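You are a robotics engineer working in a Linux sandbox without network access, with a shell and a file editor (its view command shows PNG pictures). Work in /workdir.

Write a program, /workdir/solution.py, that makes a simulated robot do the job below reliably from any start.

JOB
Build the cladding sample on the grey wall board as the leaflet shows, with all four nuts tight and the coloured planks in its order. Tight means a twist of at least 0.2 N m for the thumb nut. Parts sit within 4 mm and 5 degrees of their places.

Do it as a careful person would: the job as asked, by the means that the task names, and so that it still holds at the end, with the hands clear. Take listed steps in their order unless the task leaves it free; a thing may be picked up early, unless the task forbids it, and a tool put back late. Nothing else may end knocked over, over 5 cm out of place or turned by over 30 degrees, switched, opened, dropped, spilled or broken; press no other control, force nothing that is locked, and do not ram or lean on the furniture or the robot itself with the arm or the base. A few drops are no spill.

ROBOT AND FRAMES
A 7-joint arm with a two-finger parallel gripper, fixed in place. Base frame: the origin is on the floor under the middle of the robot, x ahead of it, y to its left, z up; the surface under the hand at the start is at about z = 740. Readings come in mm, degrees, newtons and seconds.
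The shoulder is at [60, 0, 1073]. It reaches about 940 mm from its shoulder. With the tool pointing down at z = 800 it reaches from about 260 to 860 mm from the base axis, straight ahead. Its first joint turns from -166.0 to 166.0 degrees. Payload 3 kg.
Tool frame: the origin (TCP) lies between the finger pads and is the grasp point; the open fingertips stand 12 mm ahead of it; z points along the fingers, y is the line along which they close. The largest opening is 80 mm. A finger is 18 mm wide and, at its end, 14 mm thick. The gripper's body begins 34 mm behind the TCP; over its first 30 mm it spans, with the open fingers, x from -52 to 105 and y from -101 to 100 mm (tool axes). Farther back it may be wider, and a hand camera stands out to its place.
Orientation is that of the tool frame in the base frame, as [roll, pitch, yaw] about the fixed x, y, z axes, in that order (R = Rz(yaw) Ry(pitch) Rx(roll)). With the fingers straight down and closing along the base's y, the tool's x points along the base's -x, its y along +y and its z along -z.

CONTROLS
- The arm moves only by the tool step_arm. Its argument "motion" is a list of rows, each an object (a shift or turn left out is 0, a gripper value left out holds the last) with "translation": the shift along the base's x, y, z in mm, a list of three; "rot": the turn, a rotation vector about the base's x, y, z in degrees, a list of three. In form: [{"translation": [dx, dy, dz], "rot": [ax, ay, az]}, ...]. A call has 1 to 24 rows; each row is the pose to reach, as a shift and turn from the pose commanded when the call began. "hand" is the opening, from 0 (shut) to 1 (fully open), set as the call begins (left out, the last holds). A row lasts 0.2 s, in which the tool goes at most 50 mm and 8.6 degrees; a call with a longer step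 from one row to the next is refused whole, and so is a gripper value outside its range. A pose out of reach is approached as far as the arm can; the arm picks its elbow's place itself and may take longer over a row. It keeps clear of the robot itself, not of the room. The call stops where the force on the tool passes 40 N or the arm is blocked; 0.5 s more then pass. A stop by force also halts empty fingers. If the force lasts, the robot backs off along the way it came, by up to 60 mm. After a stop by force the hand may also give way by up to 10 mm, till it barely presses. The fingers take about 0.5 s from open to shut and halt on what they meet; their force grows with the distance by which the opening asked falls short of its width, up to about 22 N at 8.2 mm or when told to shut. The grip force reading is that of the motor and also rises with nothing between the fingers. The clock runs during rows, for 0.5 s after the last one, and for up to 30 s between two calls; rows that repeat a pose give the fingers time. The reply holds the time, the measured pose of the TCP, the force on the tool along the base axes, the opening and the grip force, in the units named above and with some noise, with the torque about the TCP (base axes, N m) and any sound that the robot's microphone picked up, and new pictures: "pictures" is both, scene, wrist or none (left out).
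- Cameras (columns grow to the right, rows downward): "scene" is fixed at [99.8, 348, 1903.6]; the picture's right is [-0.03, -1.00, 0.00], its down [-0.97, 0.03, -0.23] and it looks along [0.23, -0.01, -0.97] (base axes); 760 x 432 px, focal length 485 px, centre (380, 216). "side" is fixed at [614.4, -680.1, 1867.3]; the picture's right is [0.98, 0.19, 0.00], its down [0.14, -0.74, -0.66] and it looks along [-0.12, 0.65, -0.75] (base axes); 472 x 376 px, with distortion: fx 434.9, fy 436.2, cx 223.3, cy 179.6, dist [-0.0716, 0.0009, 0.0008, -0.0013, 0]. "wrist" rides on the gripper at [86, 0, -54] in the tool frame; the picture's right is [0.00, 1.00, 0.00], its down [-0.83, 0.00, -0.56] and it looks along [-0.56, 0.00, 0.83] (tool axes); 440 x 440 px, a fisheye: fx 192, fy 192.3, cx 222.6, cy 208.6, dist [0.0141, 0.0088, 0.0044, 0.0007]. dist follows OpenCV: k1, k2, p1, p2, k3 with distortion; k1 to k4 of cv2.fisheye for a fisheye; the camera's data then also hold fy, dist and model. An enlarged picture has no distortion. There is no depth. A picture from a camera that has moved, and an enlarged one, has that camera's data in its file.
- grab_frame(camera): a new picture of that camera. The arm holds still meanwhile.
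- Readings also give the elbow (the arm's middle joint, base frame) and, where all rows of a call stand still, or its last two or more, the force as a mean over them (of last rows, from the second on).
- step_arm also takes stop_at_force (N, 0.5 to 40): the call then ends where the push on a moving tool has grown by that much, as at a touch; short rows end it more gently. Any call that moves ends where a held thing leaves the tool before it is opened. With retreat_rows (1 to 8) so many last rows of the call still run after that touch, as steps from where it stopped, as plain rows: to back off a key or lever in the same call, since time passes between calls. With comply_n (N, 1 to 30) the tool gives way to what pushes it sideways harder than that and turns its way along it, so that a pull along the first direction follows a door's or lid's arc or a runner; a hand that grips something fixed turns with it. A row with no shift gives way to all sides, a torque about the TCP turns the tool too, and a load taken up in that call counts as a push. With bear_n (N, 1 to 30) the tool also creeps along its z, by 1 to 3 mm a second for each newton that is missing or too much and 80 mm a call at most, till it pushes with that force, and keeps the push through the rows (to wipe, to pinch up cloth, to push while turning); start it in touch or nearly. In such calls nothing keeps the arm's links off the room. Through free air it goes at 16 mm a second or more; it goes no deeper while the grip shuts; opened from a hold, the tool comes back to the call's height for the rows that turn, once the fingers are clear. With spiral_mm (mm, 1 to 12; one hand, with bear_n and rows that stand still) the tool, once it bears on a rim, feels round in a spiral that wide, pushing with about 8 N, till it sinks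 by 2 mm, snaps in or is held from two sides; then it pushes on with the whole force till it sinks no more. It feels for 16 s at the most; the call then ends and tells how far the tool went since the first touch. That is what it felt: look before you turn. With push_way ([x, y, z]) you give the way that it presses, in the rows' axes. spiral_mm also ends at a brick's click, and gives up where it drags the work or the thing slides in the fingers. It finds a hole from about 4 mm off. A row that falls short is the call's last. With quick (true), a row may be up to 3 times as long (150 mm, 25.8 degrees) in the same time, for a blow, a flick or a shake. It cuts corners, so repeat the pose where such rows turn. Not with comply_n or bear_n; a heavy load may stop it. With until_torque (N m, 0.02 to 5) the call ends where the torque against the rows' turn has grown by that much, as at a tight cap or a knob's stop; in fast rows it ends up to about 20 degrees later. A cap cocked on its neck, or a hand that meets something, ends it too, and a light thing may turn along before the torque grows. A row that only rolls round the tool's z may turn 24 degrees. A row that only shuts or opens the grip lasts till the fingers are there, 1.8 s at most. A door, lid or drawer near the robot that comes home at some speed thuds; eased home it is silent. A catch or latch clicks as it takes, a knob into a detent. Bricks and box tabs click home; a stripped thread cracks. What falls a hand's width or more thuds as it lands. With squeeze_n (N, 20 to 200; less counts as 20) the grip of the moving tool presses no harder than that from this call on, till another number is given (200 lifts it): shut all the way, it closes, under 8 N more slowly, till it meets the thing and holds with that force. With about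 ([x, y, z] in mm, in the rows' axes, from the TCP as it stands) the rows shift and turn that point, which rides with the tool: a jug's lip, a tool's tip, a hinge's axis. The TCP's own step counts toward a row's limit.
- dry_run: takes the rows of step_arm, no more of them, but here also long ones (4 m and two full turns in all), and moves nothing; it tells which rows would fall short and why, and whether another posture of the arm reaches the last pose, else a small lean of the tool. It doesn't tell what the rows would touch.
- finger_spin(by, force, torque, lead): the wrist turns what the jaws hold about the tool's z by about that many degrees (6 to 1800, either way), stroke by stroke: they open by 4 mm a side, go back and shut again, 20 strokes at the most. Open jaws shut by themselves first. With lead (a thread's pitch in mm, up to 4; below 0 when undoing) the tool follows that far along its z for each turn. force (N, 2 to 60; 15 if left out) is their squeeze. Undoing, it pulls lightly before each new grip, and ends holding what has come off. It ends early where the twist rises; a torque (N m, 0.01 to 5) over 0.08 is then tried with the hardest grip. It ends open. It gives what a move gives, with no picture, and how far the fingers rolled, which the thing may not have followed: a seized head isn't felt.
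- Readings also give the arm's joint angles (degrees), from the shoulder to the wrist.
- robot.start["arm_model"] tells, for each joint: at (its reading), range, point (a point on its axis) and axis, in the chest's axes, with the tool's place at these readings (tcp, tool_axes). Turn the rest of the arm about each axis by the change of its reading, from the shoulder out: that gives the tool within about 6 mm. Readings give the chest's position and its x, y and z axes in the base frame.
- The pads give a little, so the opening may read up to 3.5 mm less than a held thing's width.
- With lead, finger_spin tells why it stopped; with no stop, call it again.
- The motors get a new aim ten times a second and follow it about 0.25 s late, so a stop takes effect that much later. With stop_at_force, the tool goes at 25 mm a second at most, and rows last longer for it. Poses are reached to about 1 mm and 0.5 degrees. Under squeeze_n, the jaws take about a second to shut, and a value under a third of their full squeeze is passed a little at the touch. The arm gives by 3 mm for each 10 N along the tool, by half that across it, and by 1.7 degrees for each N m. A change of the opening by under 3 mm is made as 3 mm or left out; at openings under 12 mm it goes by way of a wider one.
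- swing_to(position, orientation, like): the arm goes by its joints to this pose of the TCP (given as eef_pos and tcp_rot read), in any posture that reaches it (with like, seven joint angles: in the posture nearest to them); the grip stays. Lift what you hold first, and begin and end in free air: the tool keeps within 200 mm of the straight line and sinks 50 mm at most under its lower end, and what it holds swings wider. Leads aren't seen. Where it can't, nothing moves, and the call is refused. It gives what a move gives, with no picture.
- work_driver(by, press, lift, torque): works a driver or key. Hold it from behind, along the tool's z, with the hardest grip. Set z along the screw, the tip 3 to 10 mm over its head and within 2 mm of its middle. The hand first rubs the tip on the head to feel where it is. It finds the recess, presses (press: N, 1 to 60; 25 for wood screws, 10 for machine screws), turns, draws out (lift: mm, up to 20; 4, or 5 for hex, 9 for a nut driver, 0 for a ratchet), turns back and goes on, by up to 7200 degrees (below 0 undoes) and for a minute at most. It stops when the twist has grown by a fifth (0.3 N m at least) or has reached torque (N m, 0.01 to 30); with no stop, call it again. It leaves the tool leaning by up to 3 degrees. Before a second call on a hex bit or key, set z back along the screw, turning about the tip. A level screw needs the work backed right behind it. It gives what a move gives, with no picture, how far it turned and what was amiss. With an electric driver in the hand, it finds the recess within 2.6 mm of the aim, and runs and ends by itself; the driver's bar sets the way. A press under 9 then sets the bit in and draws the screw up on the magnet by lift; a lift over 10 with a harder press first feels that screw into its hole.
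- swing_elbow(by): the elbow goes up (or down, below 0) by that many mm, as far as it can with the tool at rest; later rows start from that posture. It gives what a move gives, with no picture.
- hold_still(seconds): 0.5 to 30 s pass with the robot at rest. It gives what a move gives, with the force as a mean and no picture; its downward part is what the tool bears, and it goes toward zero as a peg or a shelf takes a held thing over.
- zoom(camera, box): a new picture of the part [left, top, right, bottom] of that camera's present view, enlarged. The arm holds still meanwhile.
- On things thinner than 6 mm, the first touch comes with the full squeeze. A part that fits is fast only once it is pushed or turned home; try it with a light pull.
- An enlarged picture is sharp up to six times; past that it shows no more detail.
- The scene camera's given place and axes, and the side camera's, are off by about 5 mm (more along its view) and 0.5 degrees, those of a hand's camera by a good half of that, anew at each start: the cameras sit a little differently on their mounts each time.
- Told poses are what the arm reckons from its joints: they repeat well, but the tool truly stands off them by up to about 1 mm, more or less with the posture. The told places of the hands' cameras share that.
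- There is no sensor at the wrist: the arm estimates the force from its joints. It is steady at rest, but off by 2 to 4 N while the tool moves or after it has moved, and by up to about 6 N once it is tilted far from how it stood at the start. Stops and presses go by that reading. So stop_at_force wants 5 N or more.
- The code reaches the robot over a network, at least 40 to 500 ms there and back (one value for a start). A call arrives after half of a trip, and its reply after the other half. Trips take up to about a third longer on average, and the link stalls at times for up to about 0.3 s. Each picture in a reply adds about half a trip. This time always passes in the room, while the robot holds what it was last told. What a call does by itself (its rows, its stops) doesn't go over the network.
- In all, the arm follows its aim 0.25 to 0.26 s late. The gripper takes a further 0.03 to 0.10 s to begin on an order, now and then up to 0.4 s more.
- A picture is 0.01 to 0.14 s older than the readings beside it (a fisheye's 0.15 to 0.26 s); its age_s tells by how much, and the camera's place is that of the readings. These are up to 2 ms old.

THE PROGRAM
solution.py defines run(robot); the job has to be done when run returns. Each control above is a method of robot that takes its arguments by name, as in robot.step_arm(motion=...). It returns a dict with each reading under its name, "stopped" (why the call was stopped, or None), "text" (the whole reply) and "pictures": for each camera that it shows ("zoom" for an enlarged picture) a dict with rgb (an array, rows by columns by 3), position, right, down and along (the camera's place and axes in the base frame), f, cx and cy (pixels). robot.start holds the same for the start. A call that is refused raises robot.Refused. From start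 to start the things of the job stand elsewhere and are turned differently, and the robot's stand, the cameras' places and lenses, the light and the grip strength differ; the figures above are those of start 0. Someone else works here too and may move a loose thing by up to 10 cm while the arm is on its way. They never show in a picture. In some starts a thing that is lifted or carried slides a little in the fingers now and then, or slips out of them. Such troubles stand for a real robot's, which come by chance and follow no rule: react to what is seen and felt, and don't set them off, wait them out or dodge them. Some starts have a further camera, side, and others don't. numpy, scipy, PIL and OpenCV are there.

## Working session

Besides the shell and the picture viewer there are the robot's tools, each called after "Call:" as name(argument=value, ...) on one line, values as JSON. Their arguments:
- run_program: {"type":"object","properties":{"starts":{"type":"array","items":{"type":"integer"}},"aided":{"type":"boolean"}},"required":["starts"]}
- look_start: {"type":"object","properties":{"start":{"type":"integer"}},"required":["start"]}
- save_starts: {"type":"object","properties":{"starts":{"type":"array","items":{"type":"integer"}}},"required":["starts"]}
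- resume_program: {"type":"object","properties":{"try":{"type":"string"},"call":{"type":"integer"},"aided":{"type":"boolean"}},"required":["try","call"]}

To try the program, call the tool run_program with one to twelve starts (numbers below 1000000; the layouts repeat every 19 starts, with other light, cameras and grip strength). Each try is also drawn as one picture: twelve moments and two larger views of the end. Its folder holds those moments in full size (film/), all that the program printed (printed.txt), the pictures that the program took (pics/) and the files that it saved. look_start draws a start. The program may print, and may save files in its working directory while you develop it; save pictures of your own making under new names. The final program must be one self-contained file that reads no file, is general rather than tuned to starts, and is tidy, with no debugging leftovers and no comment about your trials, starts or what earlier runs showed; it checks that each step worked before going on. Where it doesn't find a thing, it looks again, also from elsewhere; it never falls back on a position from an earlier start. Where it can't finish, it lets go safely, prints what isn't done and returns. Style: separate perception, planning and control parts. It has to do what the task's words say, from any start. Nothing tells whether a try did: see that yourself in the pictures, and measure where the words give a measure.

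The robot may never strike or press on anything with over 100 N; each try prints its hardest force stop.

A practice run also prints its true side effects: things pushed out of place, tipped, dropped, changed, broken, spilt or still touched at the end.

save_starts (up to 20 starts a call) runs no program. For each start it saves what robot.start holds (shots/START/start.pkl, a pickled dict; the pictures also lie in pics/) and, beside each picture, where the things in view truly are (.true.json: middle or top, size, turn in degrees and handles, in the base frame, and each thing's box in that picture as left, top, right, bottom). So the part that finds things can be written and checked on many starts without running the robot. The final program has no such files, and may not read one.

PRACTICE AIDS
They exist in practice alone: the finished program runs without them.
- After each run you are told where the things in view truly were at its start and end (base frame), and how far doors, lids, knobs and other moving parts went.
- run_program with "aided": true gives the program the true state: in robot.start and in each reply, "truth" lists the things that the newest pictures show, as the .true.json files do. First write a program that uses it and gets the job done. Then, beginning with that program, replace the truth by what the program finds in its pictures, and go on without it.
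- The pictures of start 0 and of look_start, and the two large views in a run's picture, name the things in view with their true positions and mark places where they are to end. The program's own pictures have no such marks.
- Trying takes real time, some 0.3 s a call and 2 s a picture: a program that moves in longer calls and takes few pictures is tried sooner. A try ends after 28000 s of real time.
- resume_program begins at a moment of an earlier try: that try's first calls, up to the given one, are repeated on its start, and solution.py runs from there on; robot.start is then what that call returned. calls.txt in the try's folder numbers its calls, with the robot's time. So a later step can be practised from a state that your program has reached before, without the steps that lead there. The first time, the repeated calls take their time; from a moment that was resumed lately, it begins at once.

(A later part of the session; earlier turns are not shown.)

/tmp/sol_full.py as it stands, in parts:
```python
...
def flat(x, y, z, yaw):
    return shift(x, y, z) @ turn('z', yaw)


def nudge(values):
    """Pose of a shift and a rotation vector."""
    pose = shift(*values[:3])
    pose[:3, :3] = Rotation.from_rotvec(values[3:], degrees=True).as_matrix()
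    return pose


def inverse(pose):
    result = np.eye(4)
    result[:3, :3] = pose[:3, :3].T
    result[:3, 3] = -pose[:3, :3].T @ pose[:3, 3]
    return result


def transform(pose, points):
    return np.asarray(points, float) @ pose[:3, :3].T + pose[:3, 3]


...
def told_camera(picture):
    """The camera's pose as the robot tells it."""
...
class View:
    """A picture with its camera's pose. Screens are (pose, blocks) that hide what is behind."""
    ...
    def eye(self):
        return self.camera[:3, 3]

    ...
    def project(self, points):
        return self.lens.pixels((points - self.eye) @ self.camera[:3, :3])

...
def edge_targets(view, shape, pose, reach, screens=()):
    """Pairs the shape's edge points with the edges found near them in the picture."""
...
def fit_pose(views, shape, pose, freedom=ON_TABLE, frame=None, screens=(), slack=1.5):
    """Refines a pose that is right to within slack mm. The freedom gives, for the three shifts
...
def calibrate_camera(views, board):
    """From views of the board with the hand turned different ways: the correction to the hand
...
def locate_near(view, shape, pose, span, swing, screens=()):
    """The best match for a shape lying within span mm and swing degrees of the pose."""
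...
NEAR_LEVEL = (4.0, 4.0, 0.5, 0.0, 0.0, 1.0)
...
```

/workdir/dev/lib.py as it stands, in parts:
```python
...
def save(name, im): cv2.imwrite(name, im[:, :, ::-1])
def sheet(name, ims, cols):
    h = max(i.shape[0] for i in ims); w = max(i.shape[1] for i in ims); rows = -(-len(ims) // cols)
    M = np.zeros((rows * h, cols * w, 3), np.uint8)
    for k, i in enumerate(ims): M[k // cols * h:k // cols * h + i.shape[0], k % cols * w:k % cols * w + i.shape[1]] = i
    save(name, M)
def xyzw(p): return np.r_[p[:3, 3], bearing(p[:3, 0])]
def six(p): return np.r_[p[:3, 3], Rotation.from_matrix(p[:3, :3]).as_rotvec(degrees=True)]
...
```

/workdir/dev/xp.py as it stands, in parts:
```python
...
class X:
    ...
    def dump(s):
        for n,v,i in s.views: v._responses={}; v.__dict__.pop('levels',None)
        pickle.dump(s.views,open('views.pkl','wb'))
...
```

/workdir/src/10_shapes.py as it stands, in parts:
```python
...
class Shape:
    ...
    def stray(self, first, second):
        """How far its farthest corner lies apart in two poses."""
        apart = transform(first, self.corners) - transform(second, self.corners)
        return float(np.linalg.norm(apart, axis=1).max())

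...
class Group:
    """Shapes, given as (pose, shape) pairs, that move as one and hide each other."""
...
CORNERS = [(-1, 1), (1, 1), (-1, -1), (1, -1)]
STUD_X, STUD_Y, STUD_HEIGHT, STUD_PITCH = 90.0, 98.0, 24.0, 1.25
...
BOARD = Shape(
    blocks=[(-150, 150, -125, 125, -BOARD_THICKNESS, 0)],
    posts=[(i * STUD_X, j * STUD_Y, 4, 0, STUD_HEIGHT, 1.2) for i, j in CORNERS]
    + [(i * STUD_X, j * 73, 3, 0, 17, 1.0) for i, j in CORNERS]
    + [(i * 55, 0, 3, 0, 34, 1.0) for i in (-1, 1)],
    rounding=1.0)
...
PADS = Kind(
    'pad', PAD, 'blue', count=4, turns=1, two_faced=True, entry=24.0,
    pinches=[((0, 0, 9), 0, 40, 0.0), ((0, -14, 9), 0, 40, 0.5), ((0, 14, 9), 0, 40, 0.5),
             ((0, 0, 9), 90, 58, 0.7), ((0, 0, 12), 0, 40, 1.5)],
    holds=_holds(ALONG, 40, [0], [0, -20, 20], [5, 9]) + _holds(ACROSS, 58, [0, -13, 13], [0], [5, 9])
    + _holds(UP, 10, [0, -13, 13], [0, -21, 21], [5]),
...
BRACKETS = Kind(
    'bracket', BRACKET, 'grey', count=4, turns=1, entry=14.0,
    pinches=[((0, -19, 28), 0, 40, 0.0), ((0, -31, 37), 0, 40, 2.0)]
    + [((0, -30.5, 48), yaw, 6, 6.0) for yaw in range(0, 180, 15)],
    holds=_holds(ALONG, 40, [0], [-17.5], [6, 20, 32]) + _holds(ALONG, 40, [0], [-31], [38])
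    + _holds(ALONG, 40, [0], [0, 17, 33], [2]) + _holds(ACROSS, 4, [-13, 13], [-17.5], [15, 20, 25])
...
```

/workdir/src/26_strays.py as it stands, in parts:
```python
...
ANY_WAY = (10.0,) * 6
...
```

```bash
cd /workdir; cat dev/lib.py; cat runs/045_start109/pics/330_zoom.json; cat src/28_bench.py
```

```text
"""dev: loads src/*.py into this namespace"""
import glob as _g, pickle, sys, os, time
for _f in sorted(_g.glob('/workdir/src/*.py')):
    exec(compile(open(_f).read(), _f, 'exec'))
np.set_printoptions(precision=2, suppress=True, linewidth=200)
def overlay(view, items, sc=2, text=None):
    im = cv2.resize(view.rgb, None, fx=sc, fy=sc, interpolation=cv2.INTER_CUBIC)
    for it in items:
        shape, pose = it[:2]; col = it[2] if len(it) > 2 else (255, 0, 0)
        pts, _ = visible_edges(view, shape, pose)
        for q in view.project(transform(pose, pts)):
            cv2.circle(im, tuple(np.round(((q + .5) * sc - .5) * 16).astype(int).tolist()), 10, col, -1, cv2.LINE_AA, 4)
    if text: cv2.putText(im, text, (4, 14), 0, .5, (255, 255, 0), 1)
    return im
def save(name, im): cv2.imwrite(name, im[:, :, ::-1])
def sheet(name, ims, cols):
    h = max(i.shape[0] for i in ims); w = max(i.shape[1] for i in ims); rows = -(-len(ims) // cols)
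    M = np.zeros((rows * h, cols * w, 3), np.uint8)
    for k, i in enumerate(ims): M[k // cols * h:k // cols * h + i.shape[0], k % cols * w:k % cols * w + i.shape[1]] = i
    save(name, M)
def xyzw(p): return np.r_[p[:3, 3], bearing(p[:3, 0])]
def six(p): return np.r_[p[:3, 3], Rotation.from_matrix(p[:3, :3]).as_rotvec(degrees=True)]
COL={'grey':(150,150,150),'blue':(60,90,220),'brass':(220,170,40),'yellow':(230,220,80),'white':(255,255,255),'green':(40,170,80),'red':(220,50,50),'black':(30,30,30)}
def plan_picture(b,extra=(),sc=.5,text=''):
    F=b.table.pose; im=np.full((int(800*sc),int(1250*sc),3),60,np.uint8)
    def px(p): q=transform(inverse(F),p); return np.round(np.c_[625+q[...,0],400-q[...,1]]*sc).astype(np.int32)
    def poly(pose,blocks,col,fill=True):
        for k in blocks:
            h=cv2.convexHull(px(transform(pose,block_corners(k))))
            cv2.fillPoly(im,[h],col) if fill else cv2.polylines(im,[h],True,col,1)
    poly(F,[(-b.table.half[0],b.table.half[0],-b.table.half[1],b.table.half[1],0,0)],(120,80,60))
    poly(b.board,BOARD.hull,(110,110,110)); poly(b.leaflet,LEAFLET.blocks,(200,200,180))
    for r in (790,870): cv2.circle(im,tuple(px(SHOULDER[None])[0].tolist()),int(r*sc),(0,255,255),1)
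    for p in b.fitted: poly(b.board@p.pose,p.kind.shape.hull,COL[p.kind.paint]); poly(b.board@p.pose,p.kind.shape.hull,(0,0,0),False)
    for p in b.loose: poly(p.pose,p.kind.shape.hull,COL[p.kind.paint]); poly(p.pose,p.kind.shape.hull,(0,0,0),False)
    for pose,blocks,col in extra: poly(pose,blocks,col,False)
    cv2.putText(im,text,(4,16),0,.6,(255,255,0),1)
    return im
{"position": [426.7, 250.2, 926.6], "right": [-0.7111, -0.703, -0.0004], "down": [-0.5836, 0.59, 0.558], "along": [-0.392, 0.397, -0.8299], "f": 537.5, "cx": 216.7, "cy": 326.3, "age_s": 0.224}

# ======================================================================================
# Perception: what is known about the bench
# ======================================================================================


@dataclass
class Bench:
    """The table and what is on it. The poses of fitted parts are in the board's frame. Mislaid
    parts lie somewhere near their poses; vanished ones were last seen at theirs."""

    table: Table
    board: np.ndarray = None
    leaflet: np.ndarray = None
    loose: list = field(default_factory=list)
    fitted: list = field(default_factory=list)
    mislaid: list = field(default_factory=list)
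    vanished: list = field(default_factory=list)

    @property
    def hub(self):
        """A point over the table with room all round, where the arm is at ease."""
        return SHOULDER + 450.0 * direction(bearing(self.table.pose[:3, 3] - SHOULDER))

    def footprints(self):
        foot = self.leaflet @ inverse(LEAFLET_LEAN) @ shift(y=50.0)
        return [Table(self.board, BOARD.blocks[0, [1, 3]]), Table(foot, np.array([210.0, 50.0]))]

    def assembly(self):
        return Group([(np.eye(4), BOARD)] + [(part.pose, part.kind.shape) for part in self.fitted])

    def fitted_solids(self):
        return [(self.board @ part.pose, part.kind.shape.hull) for part in self.fitted]

    def things(self):
        """All that is known to be on the table, as (pose, shape)."""
        return ([(self.board, BOARD), (self.leaflet, LEAFLET)]
                + [(self.board @ part.pose, part.kind.shape) for part in self.fitted]
                + [(part.pose, part.kind.shape) for part in self.loose])

    def fallen(self):
        return sorted((part for part in self.loose if not part.stands), key=lambda part: -part.middle[2])

    def screens(self):
        """What hides the table from view."""
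        fixed = [(self.board, BOARD.blocks), (self.leaflet, LEAFLET.hull)]
        return [solid for solid in fixed if solid[0] is not None] + self.fitted_solids()

    def obstacles(self, without=()):
        """All that is in the hand's way. The tops of table and board count as a little lower
        than they are, for the fingers must come close to them."""
        x, y = self.table.half
        walls = {(-1, 0): (-x - 200, -x + 8, -y - 900, y), (1, 0): (x - 8, x + 200, -y - 900, y),
                 (0, 1): (-x - 900, x + 900, y - 8, y + 200)}
        room = [(-x, x, -y, y, -200, -3)] + [(*walls[side], -200, 1200) for side in self.table.walls]
        placed = [(self.table.pose, np.array(room, float))]
        if self.board is not None:
            placed.append((self.board, np.vstack([BOARD.hull[0] - (0, 0, 0, 0, 0, 3), BOARD.hull[1:]])))
        if self.leaflet is not None:
            placed.append((self.leaflet, LEAFLET.hull + (-6, 6, 0, 6, 0, 3)))
        return Boxes(placed + self.fitted_solids()
                     + [part.solid for part in self.loose if part not in without])

    def of_kind(self, kind):
        return [part for part in self.loose if part.kind is kind]

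    def unfitted(self, kind):
        return kind.count - sum(part.kind is kind for part in self.fitted)

    def missing(self):
        return [kind for kind in KIT if len(self.of_kind(kind)) < self.unfitted(kind)]

    def forget(self, part):
        self.loose.remove(part)
        self.vanished.append(part)

    def mislay(self, part):
        self.loose = [other for other in self.loose if other is not part]
        self.mislaid.append(part)

    def doubt(self, part):
        """Ceases to count on a part that is posed in the board's frame."""
        self.fitted = [other for other in self.fitted if other is not part]
        self.mislay(Part(part.kind, self.board @ part.pose))

    def take_in(self, view):
        """Brings the parts that stand on the table up to date with a whole wrist picture."""
        overhead = Overhead(view, self.screens() + [part.solid for part in self.fallen()])
        for part in [part for part in self.loose if part.stands and _shows_gone(overhead, part)]:
            self.forget(part)
        seen = find_parts(overhead, self.table, [kind for kind in KIT if self.unfitted(kind)])
        for part in seen:
            rivals = [other for other in self.loose if other.stands and part.overlaps(other)]
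            if all(_outranks(overhead, part, rival) for rival in rivals):
                self.loose = [other for other in self.loose if other not in rivals] + [part]
        for kind in KIT:
            ranked = sorted(self.of_kind(kind),
                            key=lambda part: (part.stands, -part.match - 0.2 * (part in seen)))
            self.loose = [part for part in self.loose if part not in ranked[self.unfitted(kind):]]


def _body_points(part):
    stencil = upright_stencil(part.kind)
    return transform(part.pose @ inverse(stencil.rest), stencil.inside)


def _shows_gone(overhead, part):
    return overhead.is_near(part.middle) and overhead.share('table', _body_points(part)) > 0.45


def _outranks(overhead, part, rival):
    """Whether a new sighting is to replace an older one at the same place."""
    if overhead.share('table', _body_points(rival)) > overhead.share('table', _body_points(part)) + 0.08:
        return True
    return part.match * part.detail ** 0.5 > 0.85 * rival.match * rival.detail ** 0.5
```

```bash
cd /workdir; cat > dev/c109.py <<'E'
import sys; sys.path.insert(0,'dev')
from lib import *
import json,glob,re
from PIL import Image
def load(f):
    d=json.load(open(f[:-4]+'.json')); d['rgb']=np.array(Image.open(f).convert('RGB'))
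    return View(d,told_camera(d))
R='runs/045_start109/pics/'
zs=sorted(glob.glob(R+'*_zoom.png'),key=lambda f:int(re.findall(r'(\d+)_zoom',f)[0]))
cal=[load(f) for f in zs[:7]]
board=flat(392,414,760,45)
best=None
for yaw in (45,135,-45,-135):
    g=locate_near(cal[2],BOARD,flat(392,414,760,yaw),12,8); f=fit_pose([cal[2]],BOARD,g); print(yaw,xyzw(f.pose),f.support)
    if best is None or f.support>best.support+.01: best=f
corr,board=calibrate_camera(cal,best.pose)
print(six(corr),xyzw(board))
pickle.dump((corr,board),open('/tmp/c109.pkl','wb'))
pads=[flat(i * STUD_X, j * 89.0, 0.0, 90.0 - j * 90.0) for i, j in CORNERS]
seats=[flat(i * STUD_X, j * 75.5, 10.0, 90.0 - j * 90.0) for i, j in CORNERS]
ims=[]
for n in (282,283,330,350,354,374,378):
    v=load(R+f'{n}_zoom.png'); v.camera=v.camera@corr
    seat=min(seats,key=lambda s:np.linalg.norm(v.project(transform(board@s,(0,0,10.)))-v.lens.size/2))
    asm=Group([(np.eye(4),BOARD)]+[(p,PADS.shape) for p in pads]+[(s,BRACKETS.shape) for s in seats])
    fb=fit_pose([v],asm,board,NEAR_LEVEL)
    b=fb.pose
    scr=[(b@p,PADS.shape.hull) for p in pads]+[(b@s,BRACKETS.shape.hull) for s in seats if s is not seat]
    f=fit_pose([v],BRACKETS.shape,b@seat,(3,3,0,0,0,3),b,slack=2.5,screens=scr)
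    print(n,'board',round(fb.support,2),'bracket',round(f.support,3),f.count,six(inverse(seat)@inverse(b)@f.pose))
    pts,pix,nor,w=edge_targets(v,BRACKETS.shape,f.pose,2.5,scr)
    q=v.project(transform(f.pose,pts)); miss=((q-pix)*nor).sum(1)
    im=cv2.resize(v.rgb,None,fx=1.5,fy=1.5)
    for a,m,ww in zip(q,miss,w):
        col=(0,255,0) if abs(m)<1.5 and ww>.15 else ((255,0,0) if ww>.15 else (0,0,255))
        cv2.circle(im,tuple(np.round(a*1.5).astype(int).tolist()),1,col,-1)
    ims.append(im)
sheet('/tmp/s109.png',[ims[i] for i in (0,2,4,6)],2)
E
python3 dev/c109.py
```

```text
45 [391.87 410.01 760.    45.1 ] 0.8988888888888888
135 [389.03 401.83 760.   135.53] 0.29777777777777775
-45 [389.02 401.82 760.   -44.47] 0.29888888888888887
-135 [ 391.8   409.92  760.   -134.91] 0.8977777777777778
[-1.95 -0.13  3.59 -0.11 -0.12 -0.07] [390.89 414.15 760.    45.05]
282 board 0.78 bracket 0.826 305 [-0.05 -0.72  0.    0.    0.    0.12]
283 board 0.76 bracket 0.82 305 [-0.05 -0.78  0.    0.    0.    0.14]
330 board 0.65 bracket 0.62 305 [-0.04 -0.5   0.    0.    0.   -0.14]
350 board 0.72 bracket 0.62 305 [-0.05 -0.54  0.    0.    0.   -0.01]
354 board 0.66 bracket 0.57 305 [-0.11 -0.5   0.    0.    0.   -0.33]
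374 board 0.7 bracket 0.574 305 [-0.1  -0.53  0.    0.    0.   -0.23]
378 board 0.69 bracket 0.63 305 [-0.1  -0.6   0.    0.    0.   -0.15]
```

View /tmp/s109.png

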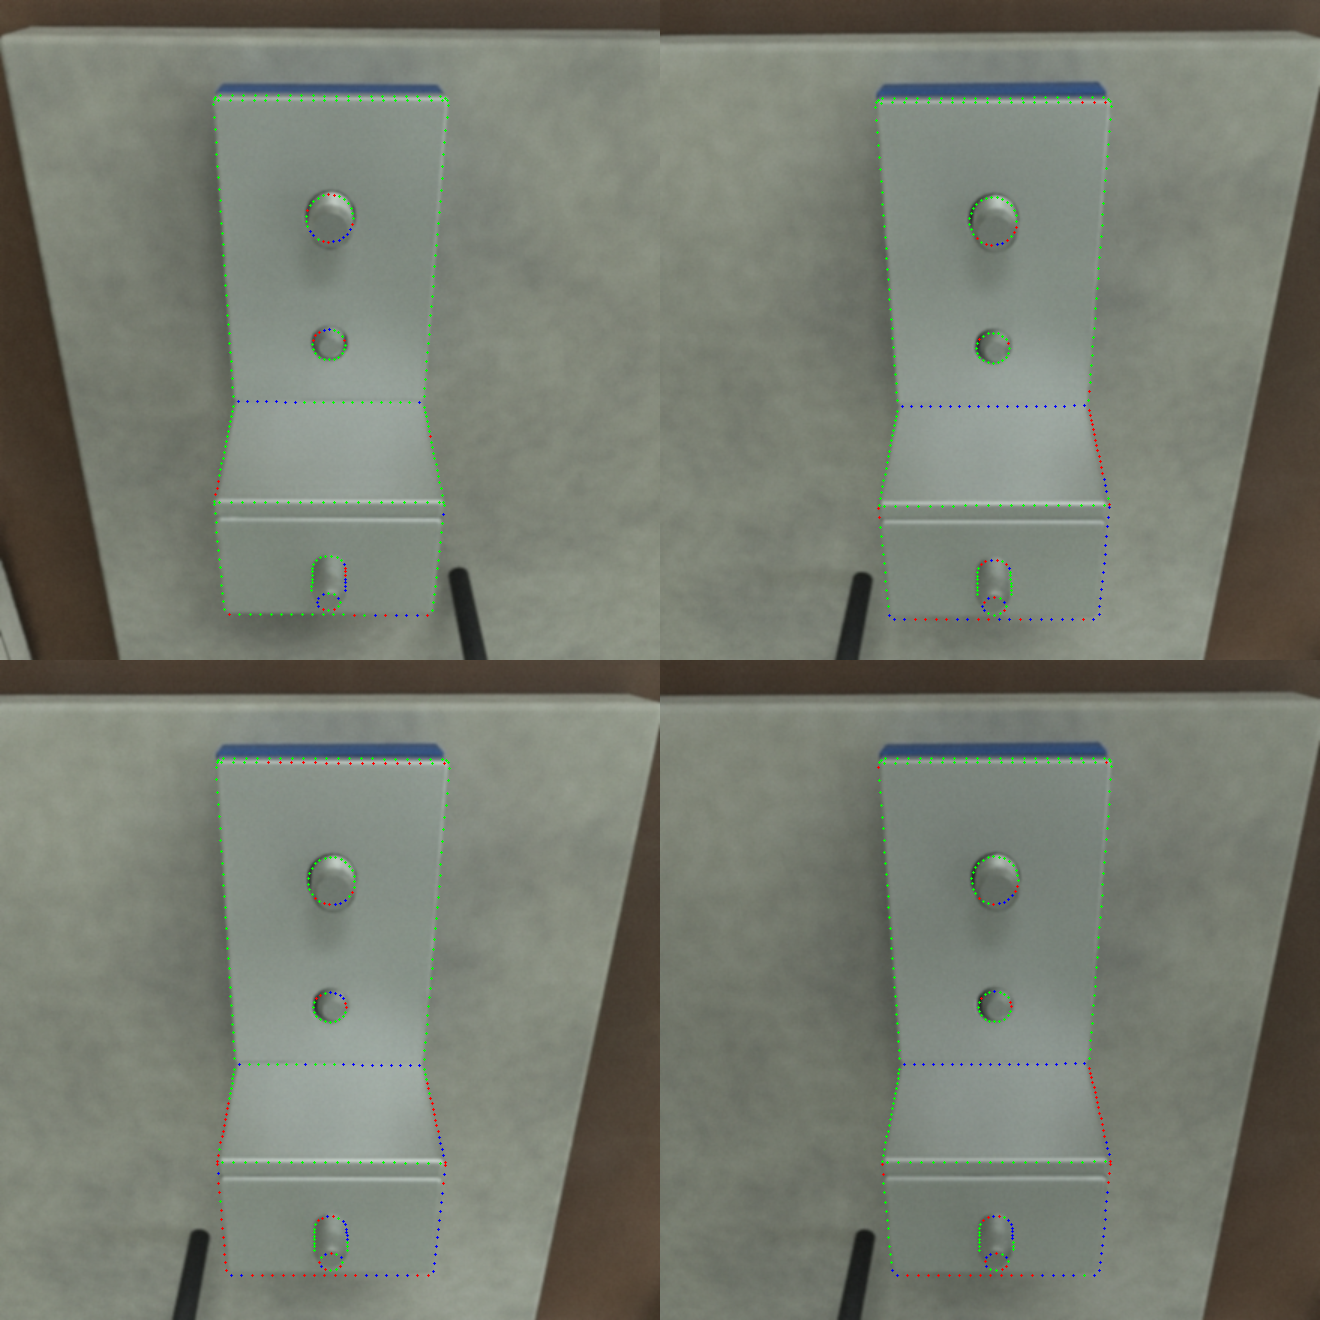

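```bash
cd /workdir; cat src/26_strays.py; sed -n 1,400p src/40_arm.py | grep -n "def look" -A45
```

```text
# ======================================================================================
# Perception: finding a fallen part, however it lies
# ======================================================================================

ANY_WAY = (10.0,) * 6
CORE_RADIUS = 48.0
BEFORE_PRINT = (0, 0, 30, 0, 0, 30)


def seen_from_above(shape, up, most, radius=np.inf):
    """Some edge points, about the shape's middle, and their tangents, as they show from above."""
    points, tangents = shape.outline(shape.middle + 250.0 * up)
    near = np.flatnonzero(np.abs(points - shape.middle).max(1) < radius)
    chosen = near[np.linspace(0, len(near) - 1, min(most, len(near))).astype(int)]
    return points[chosen] - shape.middle, tangents[chosen]


@functools.cache
def core_templates(kind):
    """The middle stretch of a part's edges, turned every way, as (turn, points, tangents)."""
    templates = []
    for up in sphere(200):
        if bearing(up) % 360.0 < 360.0 / kind.turns + 5.0:
            points, tangents = seen_from_above(kind.shape, up, 60, CORE_RADIUS)
            turns = (turn('z', yaw) @ turn_between(up, UP) for yaw in range(0, 360, 12))
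            templates += [(way, transform(way, points), transform(way, tangents)) for way in turns]
    return templates


def unexplained_edges(view, known, scale):
    """The view's edge response, without the edges of the known things."""
    explained = np.zeros((EDGE_BINS, *view.rgb.shape[:2]), np.uint8)
    for pose, shape in known:
        points, tangents = visible_edges(view.without_screens(), shape, pose)
        pixels, normals = view.normals(transform(pose, points), tangents @ pose[:3, :3].T)
        columns, rows = np.round(pixels).astype(int).T
        explained[(edge_bins(normals) + [[-1], [0], [1]]) % EDGE_BINS, rows, columns] = 1
    width = 2 * round(3.0 * scale) + 3
    disc = cv2.getStructuringElement(cv2.MORPH_ELLIPSE, (width, width))
    return view.response(max(1, round(scale))) * [1 - cv2.dilate(one, disc) for one in explained]


def shown_in_most(views, images, points, share):
    return points[np.mean([view.at(image, points) for view, image in zip(views, images)], axis=0) > share]


class EdgeCloud:
    """For each direction and each cell of the space about some points, how well several views
    agree that an edge runs there."""

    CELL = 2.0
    DIRECTIONS = sphere(56)[:28]

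    def __init__(self, views, edges, points):
        self.low = points.min(0) - 8.0
        counts = self._cells(points.max(0) + 8.0)
        cells, each = tuple(self._cells(points).T), np.arange(len(points))
        responses = [view.at(one, points) for view, one in zip(views, edges)]
        self.values = np.zeros((len(self.DIRECTIONS), *counts), np.uint8)
        self.smooth = np.zeros_like(self.values)
        for values, smooth, along in zip(self.values, self.smooth, self.DIRECTIONS):
            agreed = np.mean([response[edge_bins(view.normals(points, along)[1]), each]
                              for view, response in zip(views, responses)], axis=0)
            values[cells] = 255.0 * agreed ** 2
            smooth[:] = ndimage.uniform_filter(ndimage.maximum_filter(values, 2), 2, origin=-1)

    def _cells(self, points):
        return np.round((points - self.low) / self.CELL).astype(int)

    def _bins(self, tangents):
        return np.abs(tangents @ self.DIRECTIONS.T).argmax(-1)

    def scan(self, kind):
        """For each way that the part may be turned its best rough pose; the best ones first."""
        cell = 2 * self.CELL
        border = int(1.8 * min(kind.shape.radius, CORE_RADIUS) / cell) + 2
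        coarse = np.array([ndimage.maximum_filter(one, 4)[::2, ::2, ::2].copy() for one in self.values])
        density = ndimage.gaussian_filter(coarse.max(0) ** 2.0, border / 4.0, mode='constant')
        places = np.column_stack(np.unravel_index(np.argsort(-density, None)[:5000], density.shape))
        coarse = np.pad(coarse, [(0, 0)] + 3 * [(border, border)])
        starts, found = (places + border) @ coarse.strides[1:], []
        for way, points, tangents in core_templates(kind):
            offsets = np.column_stack([self._bins(tangents), np.round(points / cell).astype(int)])
            sums = coarse.take((offsets @ coarse.strides)[:, None] + starts).sum(0, dtype=np.uint16)
            found.append((int(sums.max()), moved_to(way, self.low + cell * places[sums.argmax()])))
        return [pose @ shift(*-kind.shape.middle) for _, pose in sorted(found, key=lambda f: -f[0])]

    def _scores(self, poses, points, tangents):
        turned = poses[:, :3, :3].transpose(0, 2, 1)
        cells = self._cells(points @ turned + poses[:, None, :3, 3])
        inside = ((cells >= 0) & (cells < self.values.shape[1:])).all(2)
        cells[~inside] = 0
        return (self.smooth[(self._bins(tangents @ turned), *cells.transpose(2, 0, 1))] * inside).mean(1)

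    def climb(self, shape, pose):
        """Betters a rough pose, by one shift or turn at a time. Gives the score and the pose."""
        points, tangents = seen_from_above(shape, pose[2, :3], 160)
        pose = pose @ shift(*shape.middle)
        spans = max(6.0, 1.5 * (shape.radius - CORE_RADIUS)), 6.0, 6.0, 14.0, 12.0, 12.0
        for scale, axis in itertools.product((1.0, 1.0, 0.5, 0.3), (5, 4, 1, 2, 3, 0)):
            values = scale * spans[axis] * np.linspace(-1, 1, 1 + 2 * int(max(12.0, spans[axis] / 1.5)))
            poses = np.array([pose @ nudge(value * np.eye(6)[axis]) for value in values])
            scores = self._scores(poses, points, tangents) - 0.02 * np.abs(values)
            pose = poses[scores.argmax()]
        return scores.max(), pose @ shift(*-shape.middle)


def distinct(shape, poses, apart):
    """The poses that do not fill nearly the same space as an earlier one."""
    taken = []
    for pose in poses:
        corners = transform(pose, shape.corners)
        if all(np.linalg.norm(corners[:, None] - other, axis=2).min(1).max() > apart for other in taken):
            taken.append(corners)
            yield pose


def plainest(kind, pose):
    """Of the poses in which the part looks the same the plainest; quite level, and on the table,
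    if it nearly is."""
    shape = kind.shape
    if kind.two_faced and pose[2, 2] < 0.0:
        pose = pose @ about(shape.middle, turn('y', 180.0))
    if kind is NUTS:
        lean = np.degrees(np.arccos(np.clip(pose[2, 2], -1.0, 1.0)))
        pose = flat(*pose[:3, 3], bearing(pose[:3, 2])) @ turn('y', lean)
    face = pose[:3, :3] @ np.round(pose[2, :3])
    level = about(transform(pose, shape.middle), turn_between(face, UP)) @ pose
    if shape.stray(pose, level) > 2.5 or angle_between(pose, level) > 5.0:
        return pose
    height = transform(level, shape.skin)[:, 2].min() - TABLE_Z
    return raised(level, -height) if height < 3.0 else level


def rough_poses(wholes, views, kind, centre, span, known):
    """The poses in which the part best accounts for the edges of its paint that no known thing does."""
    shape = kind.shape
    paints = [cv2.dilate(Overhead(whole).paints[kind.paint], np.ones((5, 5))) for whole in wholes]
    edges = [unexplained_edges(view, known, view.scale(centre + 30.0 * UP)) for view in views]
    any_edges, layer = [one.max(0) for one in edges], centre + grid(span, EdgeCloud.CELL)
    points = np.vstack([
        shown_in_most(views, any_edges, shown_in_most(wholes, paints, layer + height * UP, 0.55), 0.35)
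        for height in np.arange(1.0, 150.0, EdgeCloud.CELL)])
    for pose, other in known:
        grown = other.hull + ([(-3, 3, -3, 3, -3, 0.5)] + [BEFORE_PRINT] * (other is LEAFLET))
        points = points[~blocks_hold(grown, transform(inverse(pose), points))]
    if len(points) < 20:
        return []
    cloud = EdgeCloud(views, edges, points)
    scanned = itertools.islice(distinct(shape, cloud.scan(kind), 6.0), 40)
    climbed = sorted((cloud.climb(shape, pose) for pose in scanned), key=lambda option: -option[0])
    return list(itertools.islice(distinct(shape, [pose for _, pose in climbed], 2.5), 6))


def lookalikes(kind, pose):
    """The poses that fill much the same space with the part turned over."""
    middle = kind.shape.middle
    if kind is NUTS:
        ways = [np.eye(4), turn('y', 180.0)]
        ways += [turn('z', yaw) @ turn('y', 90.0) for yaw in range(0, 360, 30)]
        return [shift(*transform(pose, middle)) @ way @ shift(*-middle) for way in ways]
    turns = [turn('x', 180.0), turn('y', 180.0), turn('z', 180.0), turn('x', 90.0), turn('x', -90.0)]
    return [pose @ about(middle, one) for one in turns]


def find_fallen(pairs, table, kind, centre, span, known):
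    """The part that best fits pairs of whole and close views from several sides, in any pose
    within span of the centre; or None. The known things are given as (pose, shape)."""
    shape, (wholes, closes) = kind.shape, zip(*pairs)
    is_long = shape.radius > 100.0
    views = closes + wholes if is_long else closes
    solids = [(pose, other.solids) for pose, other in known]
    screens = [(pose, other.hull) for pose, other in known]
    walls = Boxes(solids + [(table.pose, [(-2000, 2000, -2000, 2000, -100, 0)])])

    def fitted(pose):
        near = [screen for screen in screens if Boxes([screen]).gap(Boxes([(pose, shape.hull)]), 80.0) < 80.0]
        fit = fit_pose(views, shape, pose, ANY_WAY, screens=near, slack=3.0)
        sunk = -Boxes([(fit.pose, shape.solids)]).gap(walls)
        match = fit.support * min(1.0, fit.count / (70.0 * len(views))) - 0.03 * max(0.0, sunk - 3.0)
        return Part(kind, fit.pose, match, closes[0].scale(centre))

    poses = rough_poses(wholes, wholes if is_long else closes, kind, centre, span, known)
    for whole in wholes[::2]:
        poses += [part.pose for part in find_parts(Overhead(whole, screens), table, [kind])]
    best = max(map(fitted, poses), key=lambda part: part.match, default=None)
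    for _ in range(3 if best else 0):
        former, others = best, map(fitted, [best.pose] + lookalikes(kind, best.pose))
        best = max(best, *others, key=lambda part: part.match)
        if best.match < former.match + 0.02:
            break
    return best and replace(best, pose=plainest(kind, best.pose))


def unexplained_paint(view, table, kind, solids):
    """The places on the table where a whole wrist picture shows this kind's paint, although no
    known thing is there."""
    overhead = Overhead(view, [(pose, blocks + (-5, 5, -5, 5, 0, 3)) for pose, blocks in solids])
    shown = ndimage.uniform_filter(overhead.layer(kind.paint, 12.0), 6) > 0.6
    shown &= table.holds(overhead.points, 10.0) & overhead.is_near(overhead.points)
    labels, count = ndimage.label(shown)
    return [overhead.points[labels == label].mean(0) for label in range(1, count + 1)]
166:    def look(self, points=None, border=8.0):
167-        """A wrist picture: the whole of it, or enlarged so that it just shows the points."""
168-        box = None if points is None else self._box_around(points, border)
169-        if box is None:
170-            picture = self.robot.grab_frame(camera='wrist')['pictures']['wrist']
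171-        else:
172-            picture = self.robot.zoom(camera='wrist', box=box)['pictures']['zoom']
173-        hand = np.vstack([PALM, finger_blocks(self.width) + (-1.5, 1.5, -0.5, 0.5, 0, 0.5)])
174-        return View(picture, self.pose @ self.mount, [(self.pose, hand)], self.pose)
175-
176-    def _box_around(self, points, border):
177-        """The part of the picture to enlarge, or None if that would show no more detail."""
178-        pixels = self.lens.pixels(transform(inverse(self.pose @ self.mount), points))
179-        pixels = np.clip(pixels, 0, self.lens.size)
180-        low, high = pixels.min(0) - border, pixels.max(0) + border
181-        size = max((high - low).max(), 100.0)
182-        if size > 0.6 * self.lens.size[0]:
183-            return None
184-        corner = np.clip((low + high - size) / 2, 0, self.lens.size - size)
185-        return [float(value) for value in np.floor([*corner, *(corner + size)])]
```

```bash
cd /workdir; cat > dev/c109b.py <<'E'
import sys; sys.path.insert(0,'dev')
from lib import *
import json,glob,re
from PIL import Image
R='runs/045_start109/pics/'
corr,board=pickle.load(open('/tmp/c109.pkl','rb'))
def load(n):
    f=R+f'{n}_zoom.png'
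    d=json.load(open(f[:-4]+'.json')); d['rgb']=np.array(Image.open(f).convert('RGB'))
    return View(d,told_camera(d)@corr)
pads=[flat(i * STUD_X, j * 89.0, 0.0, 90.0 - j * 90.0) for i, j in CORNERS]
seats=[flat(i * STUD_X, j * 75.5, 10.0, 90.0 - j * 90.0) for i, j in CORNERS]
zs=sorted(int(re.findall(r'(\d+)_zoom',f)[0]) for f in glob.glob(R+'*_zoom.png'))
print([z for z in zs if 380<z<470])
v=load(330)
seat=min(seats,key=lambda s:np.linalg.norm(v.project(transform(board@s,(0,0,10.)))-v.lens.size/2))
scr=[(board@p,PADS.shape.hull) for p in pads]+[(board@s,BRACKETS.shape.hull) for s in seats if s is not seat]
for ns in ((338,341,344,347),(362,365,368,371),[z for z in zs if z>=385][:4]):
    vs=[load(n) for n in ns]
    f=fit_pose(vs,BRACKETS.shape,board@seat,ANY_WAY,screens=scr,slack=3.0)
    print(ns,round(f.support,3),f.count,six(inverse(board@seat)@f.pose),BRACKETS.shape.stray(f.pose,board@seat))
    print('  each',[round(fit_pose([v],BRACKETS.shape,board@seat,(3,3,0,0,0,3),screens=scr,slack=2.5).support,2) for v in vs])
    for d in ((0,0,5,0,0,0),(0,0,-5,0,0,0),(0,0,-10,0,0,0),(8,0,0,0,0,0),(0,8,0,0,0,0),(0,0,0,0,0,20),(0,0,0,10,0,0),(0,0,0,0,10,0),(0,0,0,0,0,180)):
        h=board@seat@nudge(np.array(d,float))
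        f=fit_pose(vs,BRACKETS.shape,h,ANY_WAY,screens=scr if d[2]>=0 else [],slack=3.0)
        f1=fit_pose([v],BRACKETS.shape,h,(3,3,0,0,0,3),screens=scr if d[2]>=0 else [],slack=2.5)
        print('   wrong',d,round(f.support,2),round(BRACKETS.shape.stray(f.pose,h),1),'| single',round(f1.support,2),round(BRACKETS.shape.stray(f1.pose,h),1))
# bracket over a bare pad
for n in zs:
    if 100<n<200:
        v2=load(n)
        k=min(range(4),key=lambda k:np.linalg.norm(v2.project(transform(board@seats[k],(0,0,10.)))-v2.lens.size/2))
        if np.linalg.norm(v2.project(transform(board@seats[k],(0,0,10.)))-v2.lens.size/2)<120:
            f=fit_pose([v2],BRACKETS.shape,board@seats[k],(3,3,0,0,0,3),screens=[(board@p,PADS.shape.hull) for p in pads],slack=2.5)
            print(n,'bracket on bare pad',round(f.support,2))
E
python3 dev/c109b.py
```

```text
[385, 388, 391, 394, 397, 401, 402, 428, 431, 435, 438, 454, 459, 465, 468]
(338, 341, 344, 347) 0.879 1227 [-0.54 -0.58 -0.94  0.06  0.21 -0.37] 1.4615884874196077
  each [0.87, 0.96, 0.91, 0.86]
   wrong (0, 0, 5, 0, 0, 0) 0.88 6.1 | single 0.43 0.5
   wrong (0, 0, -5, 0, 0, 0) 0.89 4.2 | single 0.54 1.7
   wrong (0, 0, -10, 0, 0, 0) 0.89 9.2 | single 0.29 1.9
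   wrong (8, 0, 0, 0, 0, 0) 0.46 5.5 | single 0.16 2.4
   wrong (0, 8, 0, 0, 0, 0) 0.44 4.5 | single 0.29 1.3
   wrong (0, 0, 0, 0, 0, 20) 0.32 7.2 | single 0.09 3.6
   wrong (0, 0, 0, 10, 0, 0) 0.88 9.3 | single 0.5 1.9
   wrong (0, 0, 0, 0, 10, 0) 0.88 9.1 | single 0.39 1.6
   wrong (0, 0, 0, 0, 0, 180) 0.36 5.6 | single 0.29 0.9
(362, 365, 368, 371) 0.888 1219 [-0.43 -0.58 -1.09  0.21  0.15 -0.37] 1.669282947203159
  each [0.91, 0.94, 0.91, 0.88]
   wrong (0, 0, 5, 0, 0, 0) 0.89 6.4 | single 0.43 0.5
   wrong (0, 0, -5, 0, 0, 0) 0.9 4.2 | single 0.54 1.7
   wrong (0, 0, -10, 0, 0, 0) 0.9 9.2 | single 0.29 1.9
   wrong (8, 0, 0, 0, 0, 0) 0.49 5.5 | single 0.16 2.4
   wrong (0, 8, 0, 0, 0, 0) 0.47 4.7 | single 0.29 1.3
   wrong (0, 0, 0, 0, 0, 20) 0.35 7.9 | single 0.09 3.6
   wrong (0, 0, 0, 10, 0, 0) 0.89 9.0 | single 0.5 1.9
   wrong (0, 0, 0, 0, 10, 0) 0.89 9.1 | single 0.39 1.6
   wrong (0, 0, 0, 0, 0, 180) 0.36 5.3 | single 0.29 0.9
[385, 388, 391, 394] 0.893 1225 [-0.5  -0.53 -1.17  0.17  0.09 -0.35] 1.686211664600006
  each [0.92, 0.95, 0.9, 0.88]
   wrong (0, 0, 5, 0, 0, 0) 0.89 6.4 | single 0.43 0.5
   wrong (0, 0, -5, 0, 0, 0) 0.89 3.9 | single 0.54 1.7
   wrong (0, 0, -10, 0, 0, 0) 0.89 8.9 | single 0.29 1.9
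   wrong (8, 0, 0, 0, 0, 0) 0.48 5.4 | single 0.16 2.4
   wrong (0, 8, 0, 0, 0, 0) 0.45 4.8 | single 0.29 1.3
   wrong (0, 0, 0, 0, 0, 20) 0.35 7.9 | single 0.09 3.6
   wrong (0, 0, 0, 10, 0, 0) 0.89 9.1 | single 0.5 1.9
   wrong (0, 0, 0, 0, 10, 0) 0.89 9.2 | single 0.39 1.6
   wrong (0, 0, 0, 0, 0, 180) 0.37 5.7 | single 0.29 0.9
111 bracket on bare pad 0.18
119 bracket on bare pad 0.28
150 bracket on bare pad 0.22
156 bracket on bare pad 0.13
```

```bash
cd /workdir; cat > dev/zs.py <<'E'
import glob,re,sys
from PIL import Image, ImageDraw
run,a,b=sys.argv[1],int(sys.argv[2]),int(sys.argv[3]); pat=sys.argv[4] if len(sys.argv)>4 else 'zoom'
num=lambda f:int(re.findall(r'/(\d+)_[a-z]+\.png',f)[0])
fs=sorted((f for f in glob.glob(f'runs/{run}/pics/*_{pat}.png') if a<=num(f)<=b),key=num)
print(len(fs))
W=200;C=8
sheet=Image.new('RGB',(W*C,W*((len(fs)+C-1)//C)))
for i,f in enumerate(fs):
    im=Image.open(f).convert('RGB'); im.thumbnail((W,W)); d=ImageDraw.Draw(im); d.text((3,3),f.split('/')[-1],fill=(255,255,0))
    sheet.paste(im,((i%C)*W,(i//C)*W))
sheet.save('/tmp/zs.png')
E
python3 dev/zs.py 045_start109 150 265; cp /tmp/zs.png /tmp/zs1.png; python3 dev/zs.py 045_start109 392 440 '*'
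```

```text
19
21
```

View /tmp/zs1.png

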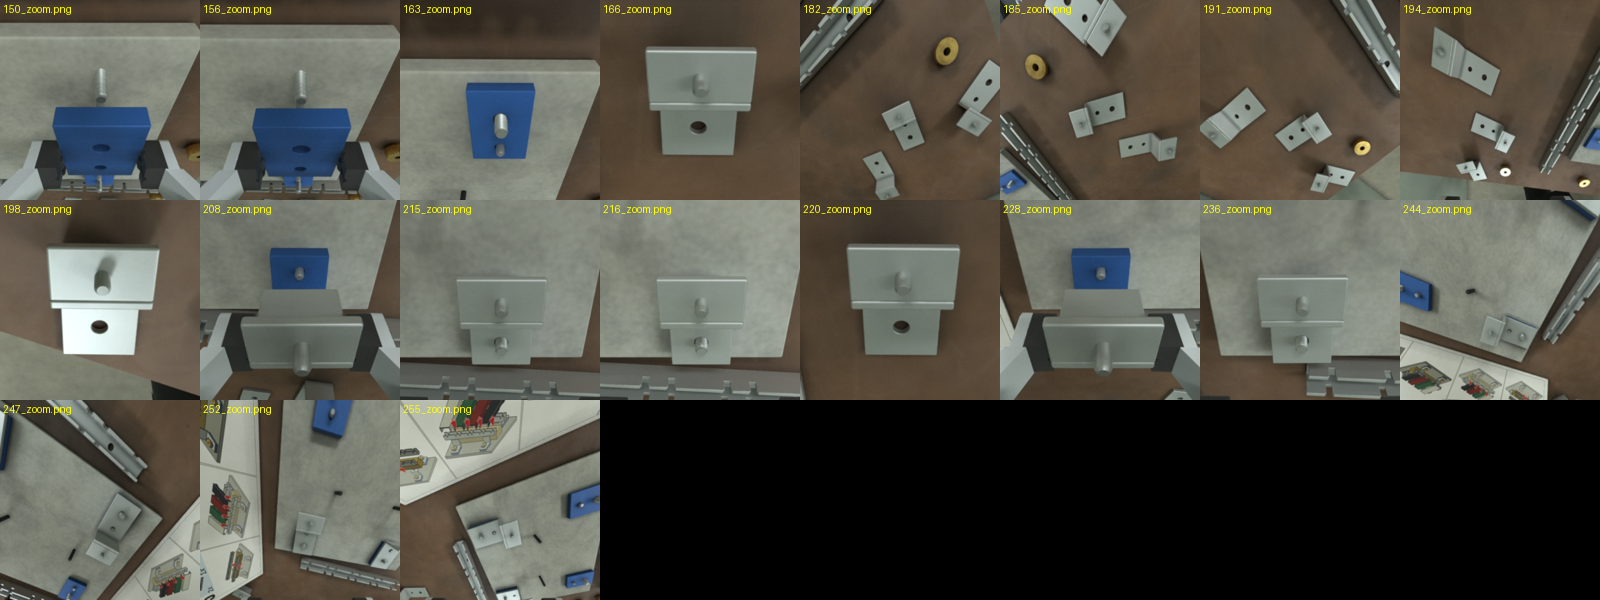

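View /tmp/zs.png

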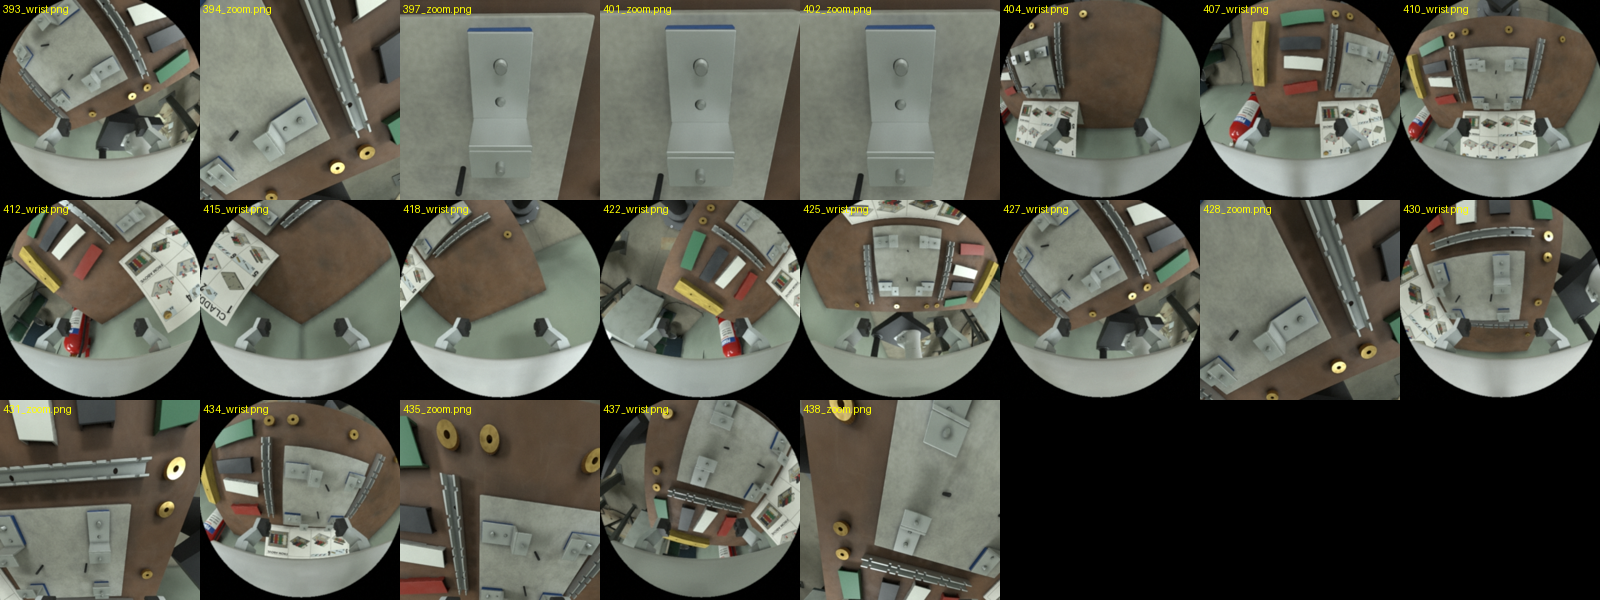

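```bash
cd /workdir; grep -n "def plan_move" -A60 src/*.py | cut -d- -f3- | cut -c1-130; grep -n "def stands" -B3 -A10 src/*.py | cut -d- -f3-
```

```text
src/35_moves.py:244:def plan_move(bench, kind, seats, tool_now):
    """The next move or drag toward getting a part of this kind onto one of the seats, or None."""
    rescues = (plan_rescue(bench, part, seats if part.kind is kind else []) for part in bench.fallen())
    rescue = next(filter(None, rescues), None)
    if rescue:
        return rescue
    parts = sorted((part for part in bench.of_kind(kind) if part.stands),
                   key=lambda part: np.linalg.norm(part.middle - bench.hub))
    around = {part: bench.obstacles(without=[part]) for part in parts}
    direct = [plan_direct(bench, part, seats, around[part], tool_now) for part in parts]
    best = min(filter(None, direct), key=lambda move: move.cost, default=None)
    if best and best.cost < 7.0:
        return best
    regrips = (plan_regrip(bench, part, seats) for part in parts)
    drags = (plan_drag(bench, part, around[part]) for part in parts)
    clearings = (plan_clearing(bench, part) for part in parts + bench.fallen())
    return next(filter(None, itertools.chain(regrips, [best], drags, clearings)), None)


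def plan_strokes(axis, obstacles):
    """The yaws, from first to last, between which the hand can best turn a nut clockwise."""
    yaws = bearing(axis - SHOULDER) + np.arange(160.0, -71.0, -10.0)
    tools = [tool_pose(axis, yaw) for yaw in yaws]
    free = [load <= 0.9 and Hand(NUT_OPENING).gap([tool], obstacles) > 2.0
            for tool, load in zip(tools, strain(tools))]
    runs, count = ndimage.label(free)
    if not count:
        return None
    longest = yaws[runs == 1 + np.argmax(np.bincount(runs)[1:])]
    spare = max(0.0, longest[0] - longest[-1] - 180.0) / 2
    return longest[0] - spare, longest[-1] + spare
        return self.pose[2, 2] > 0.9999

    @property
src/10_shapes.py:320:    def stands(self):
        """Whether it is upright on the table, as the parts are laid out."""
        return self.is_upright and abs(self.pose[2, 3] - TABLE_Z) < 0.1

    def overlaps(self, other):
        return Boxes([self.solid]).gap(Boxes([other.solid])) < -2.0


def finger_blocks(opening):
    """The two fingers in the tool frame, as steps that thicken toward the hand."""
    steps = [(9.0, 14.0, -4, FINGER_TIP), (9.5, 16.5, -10, -4), (10.0, 20.0, -17, -10),
```

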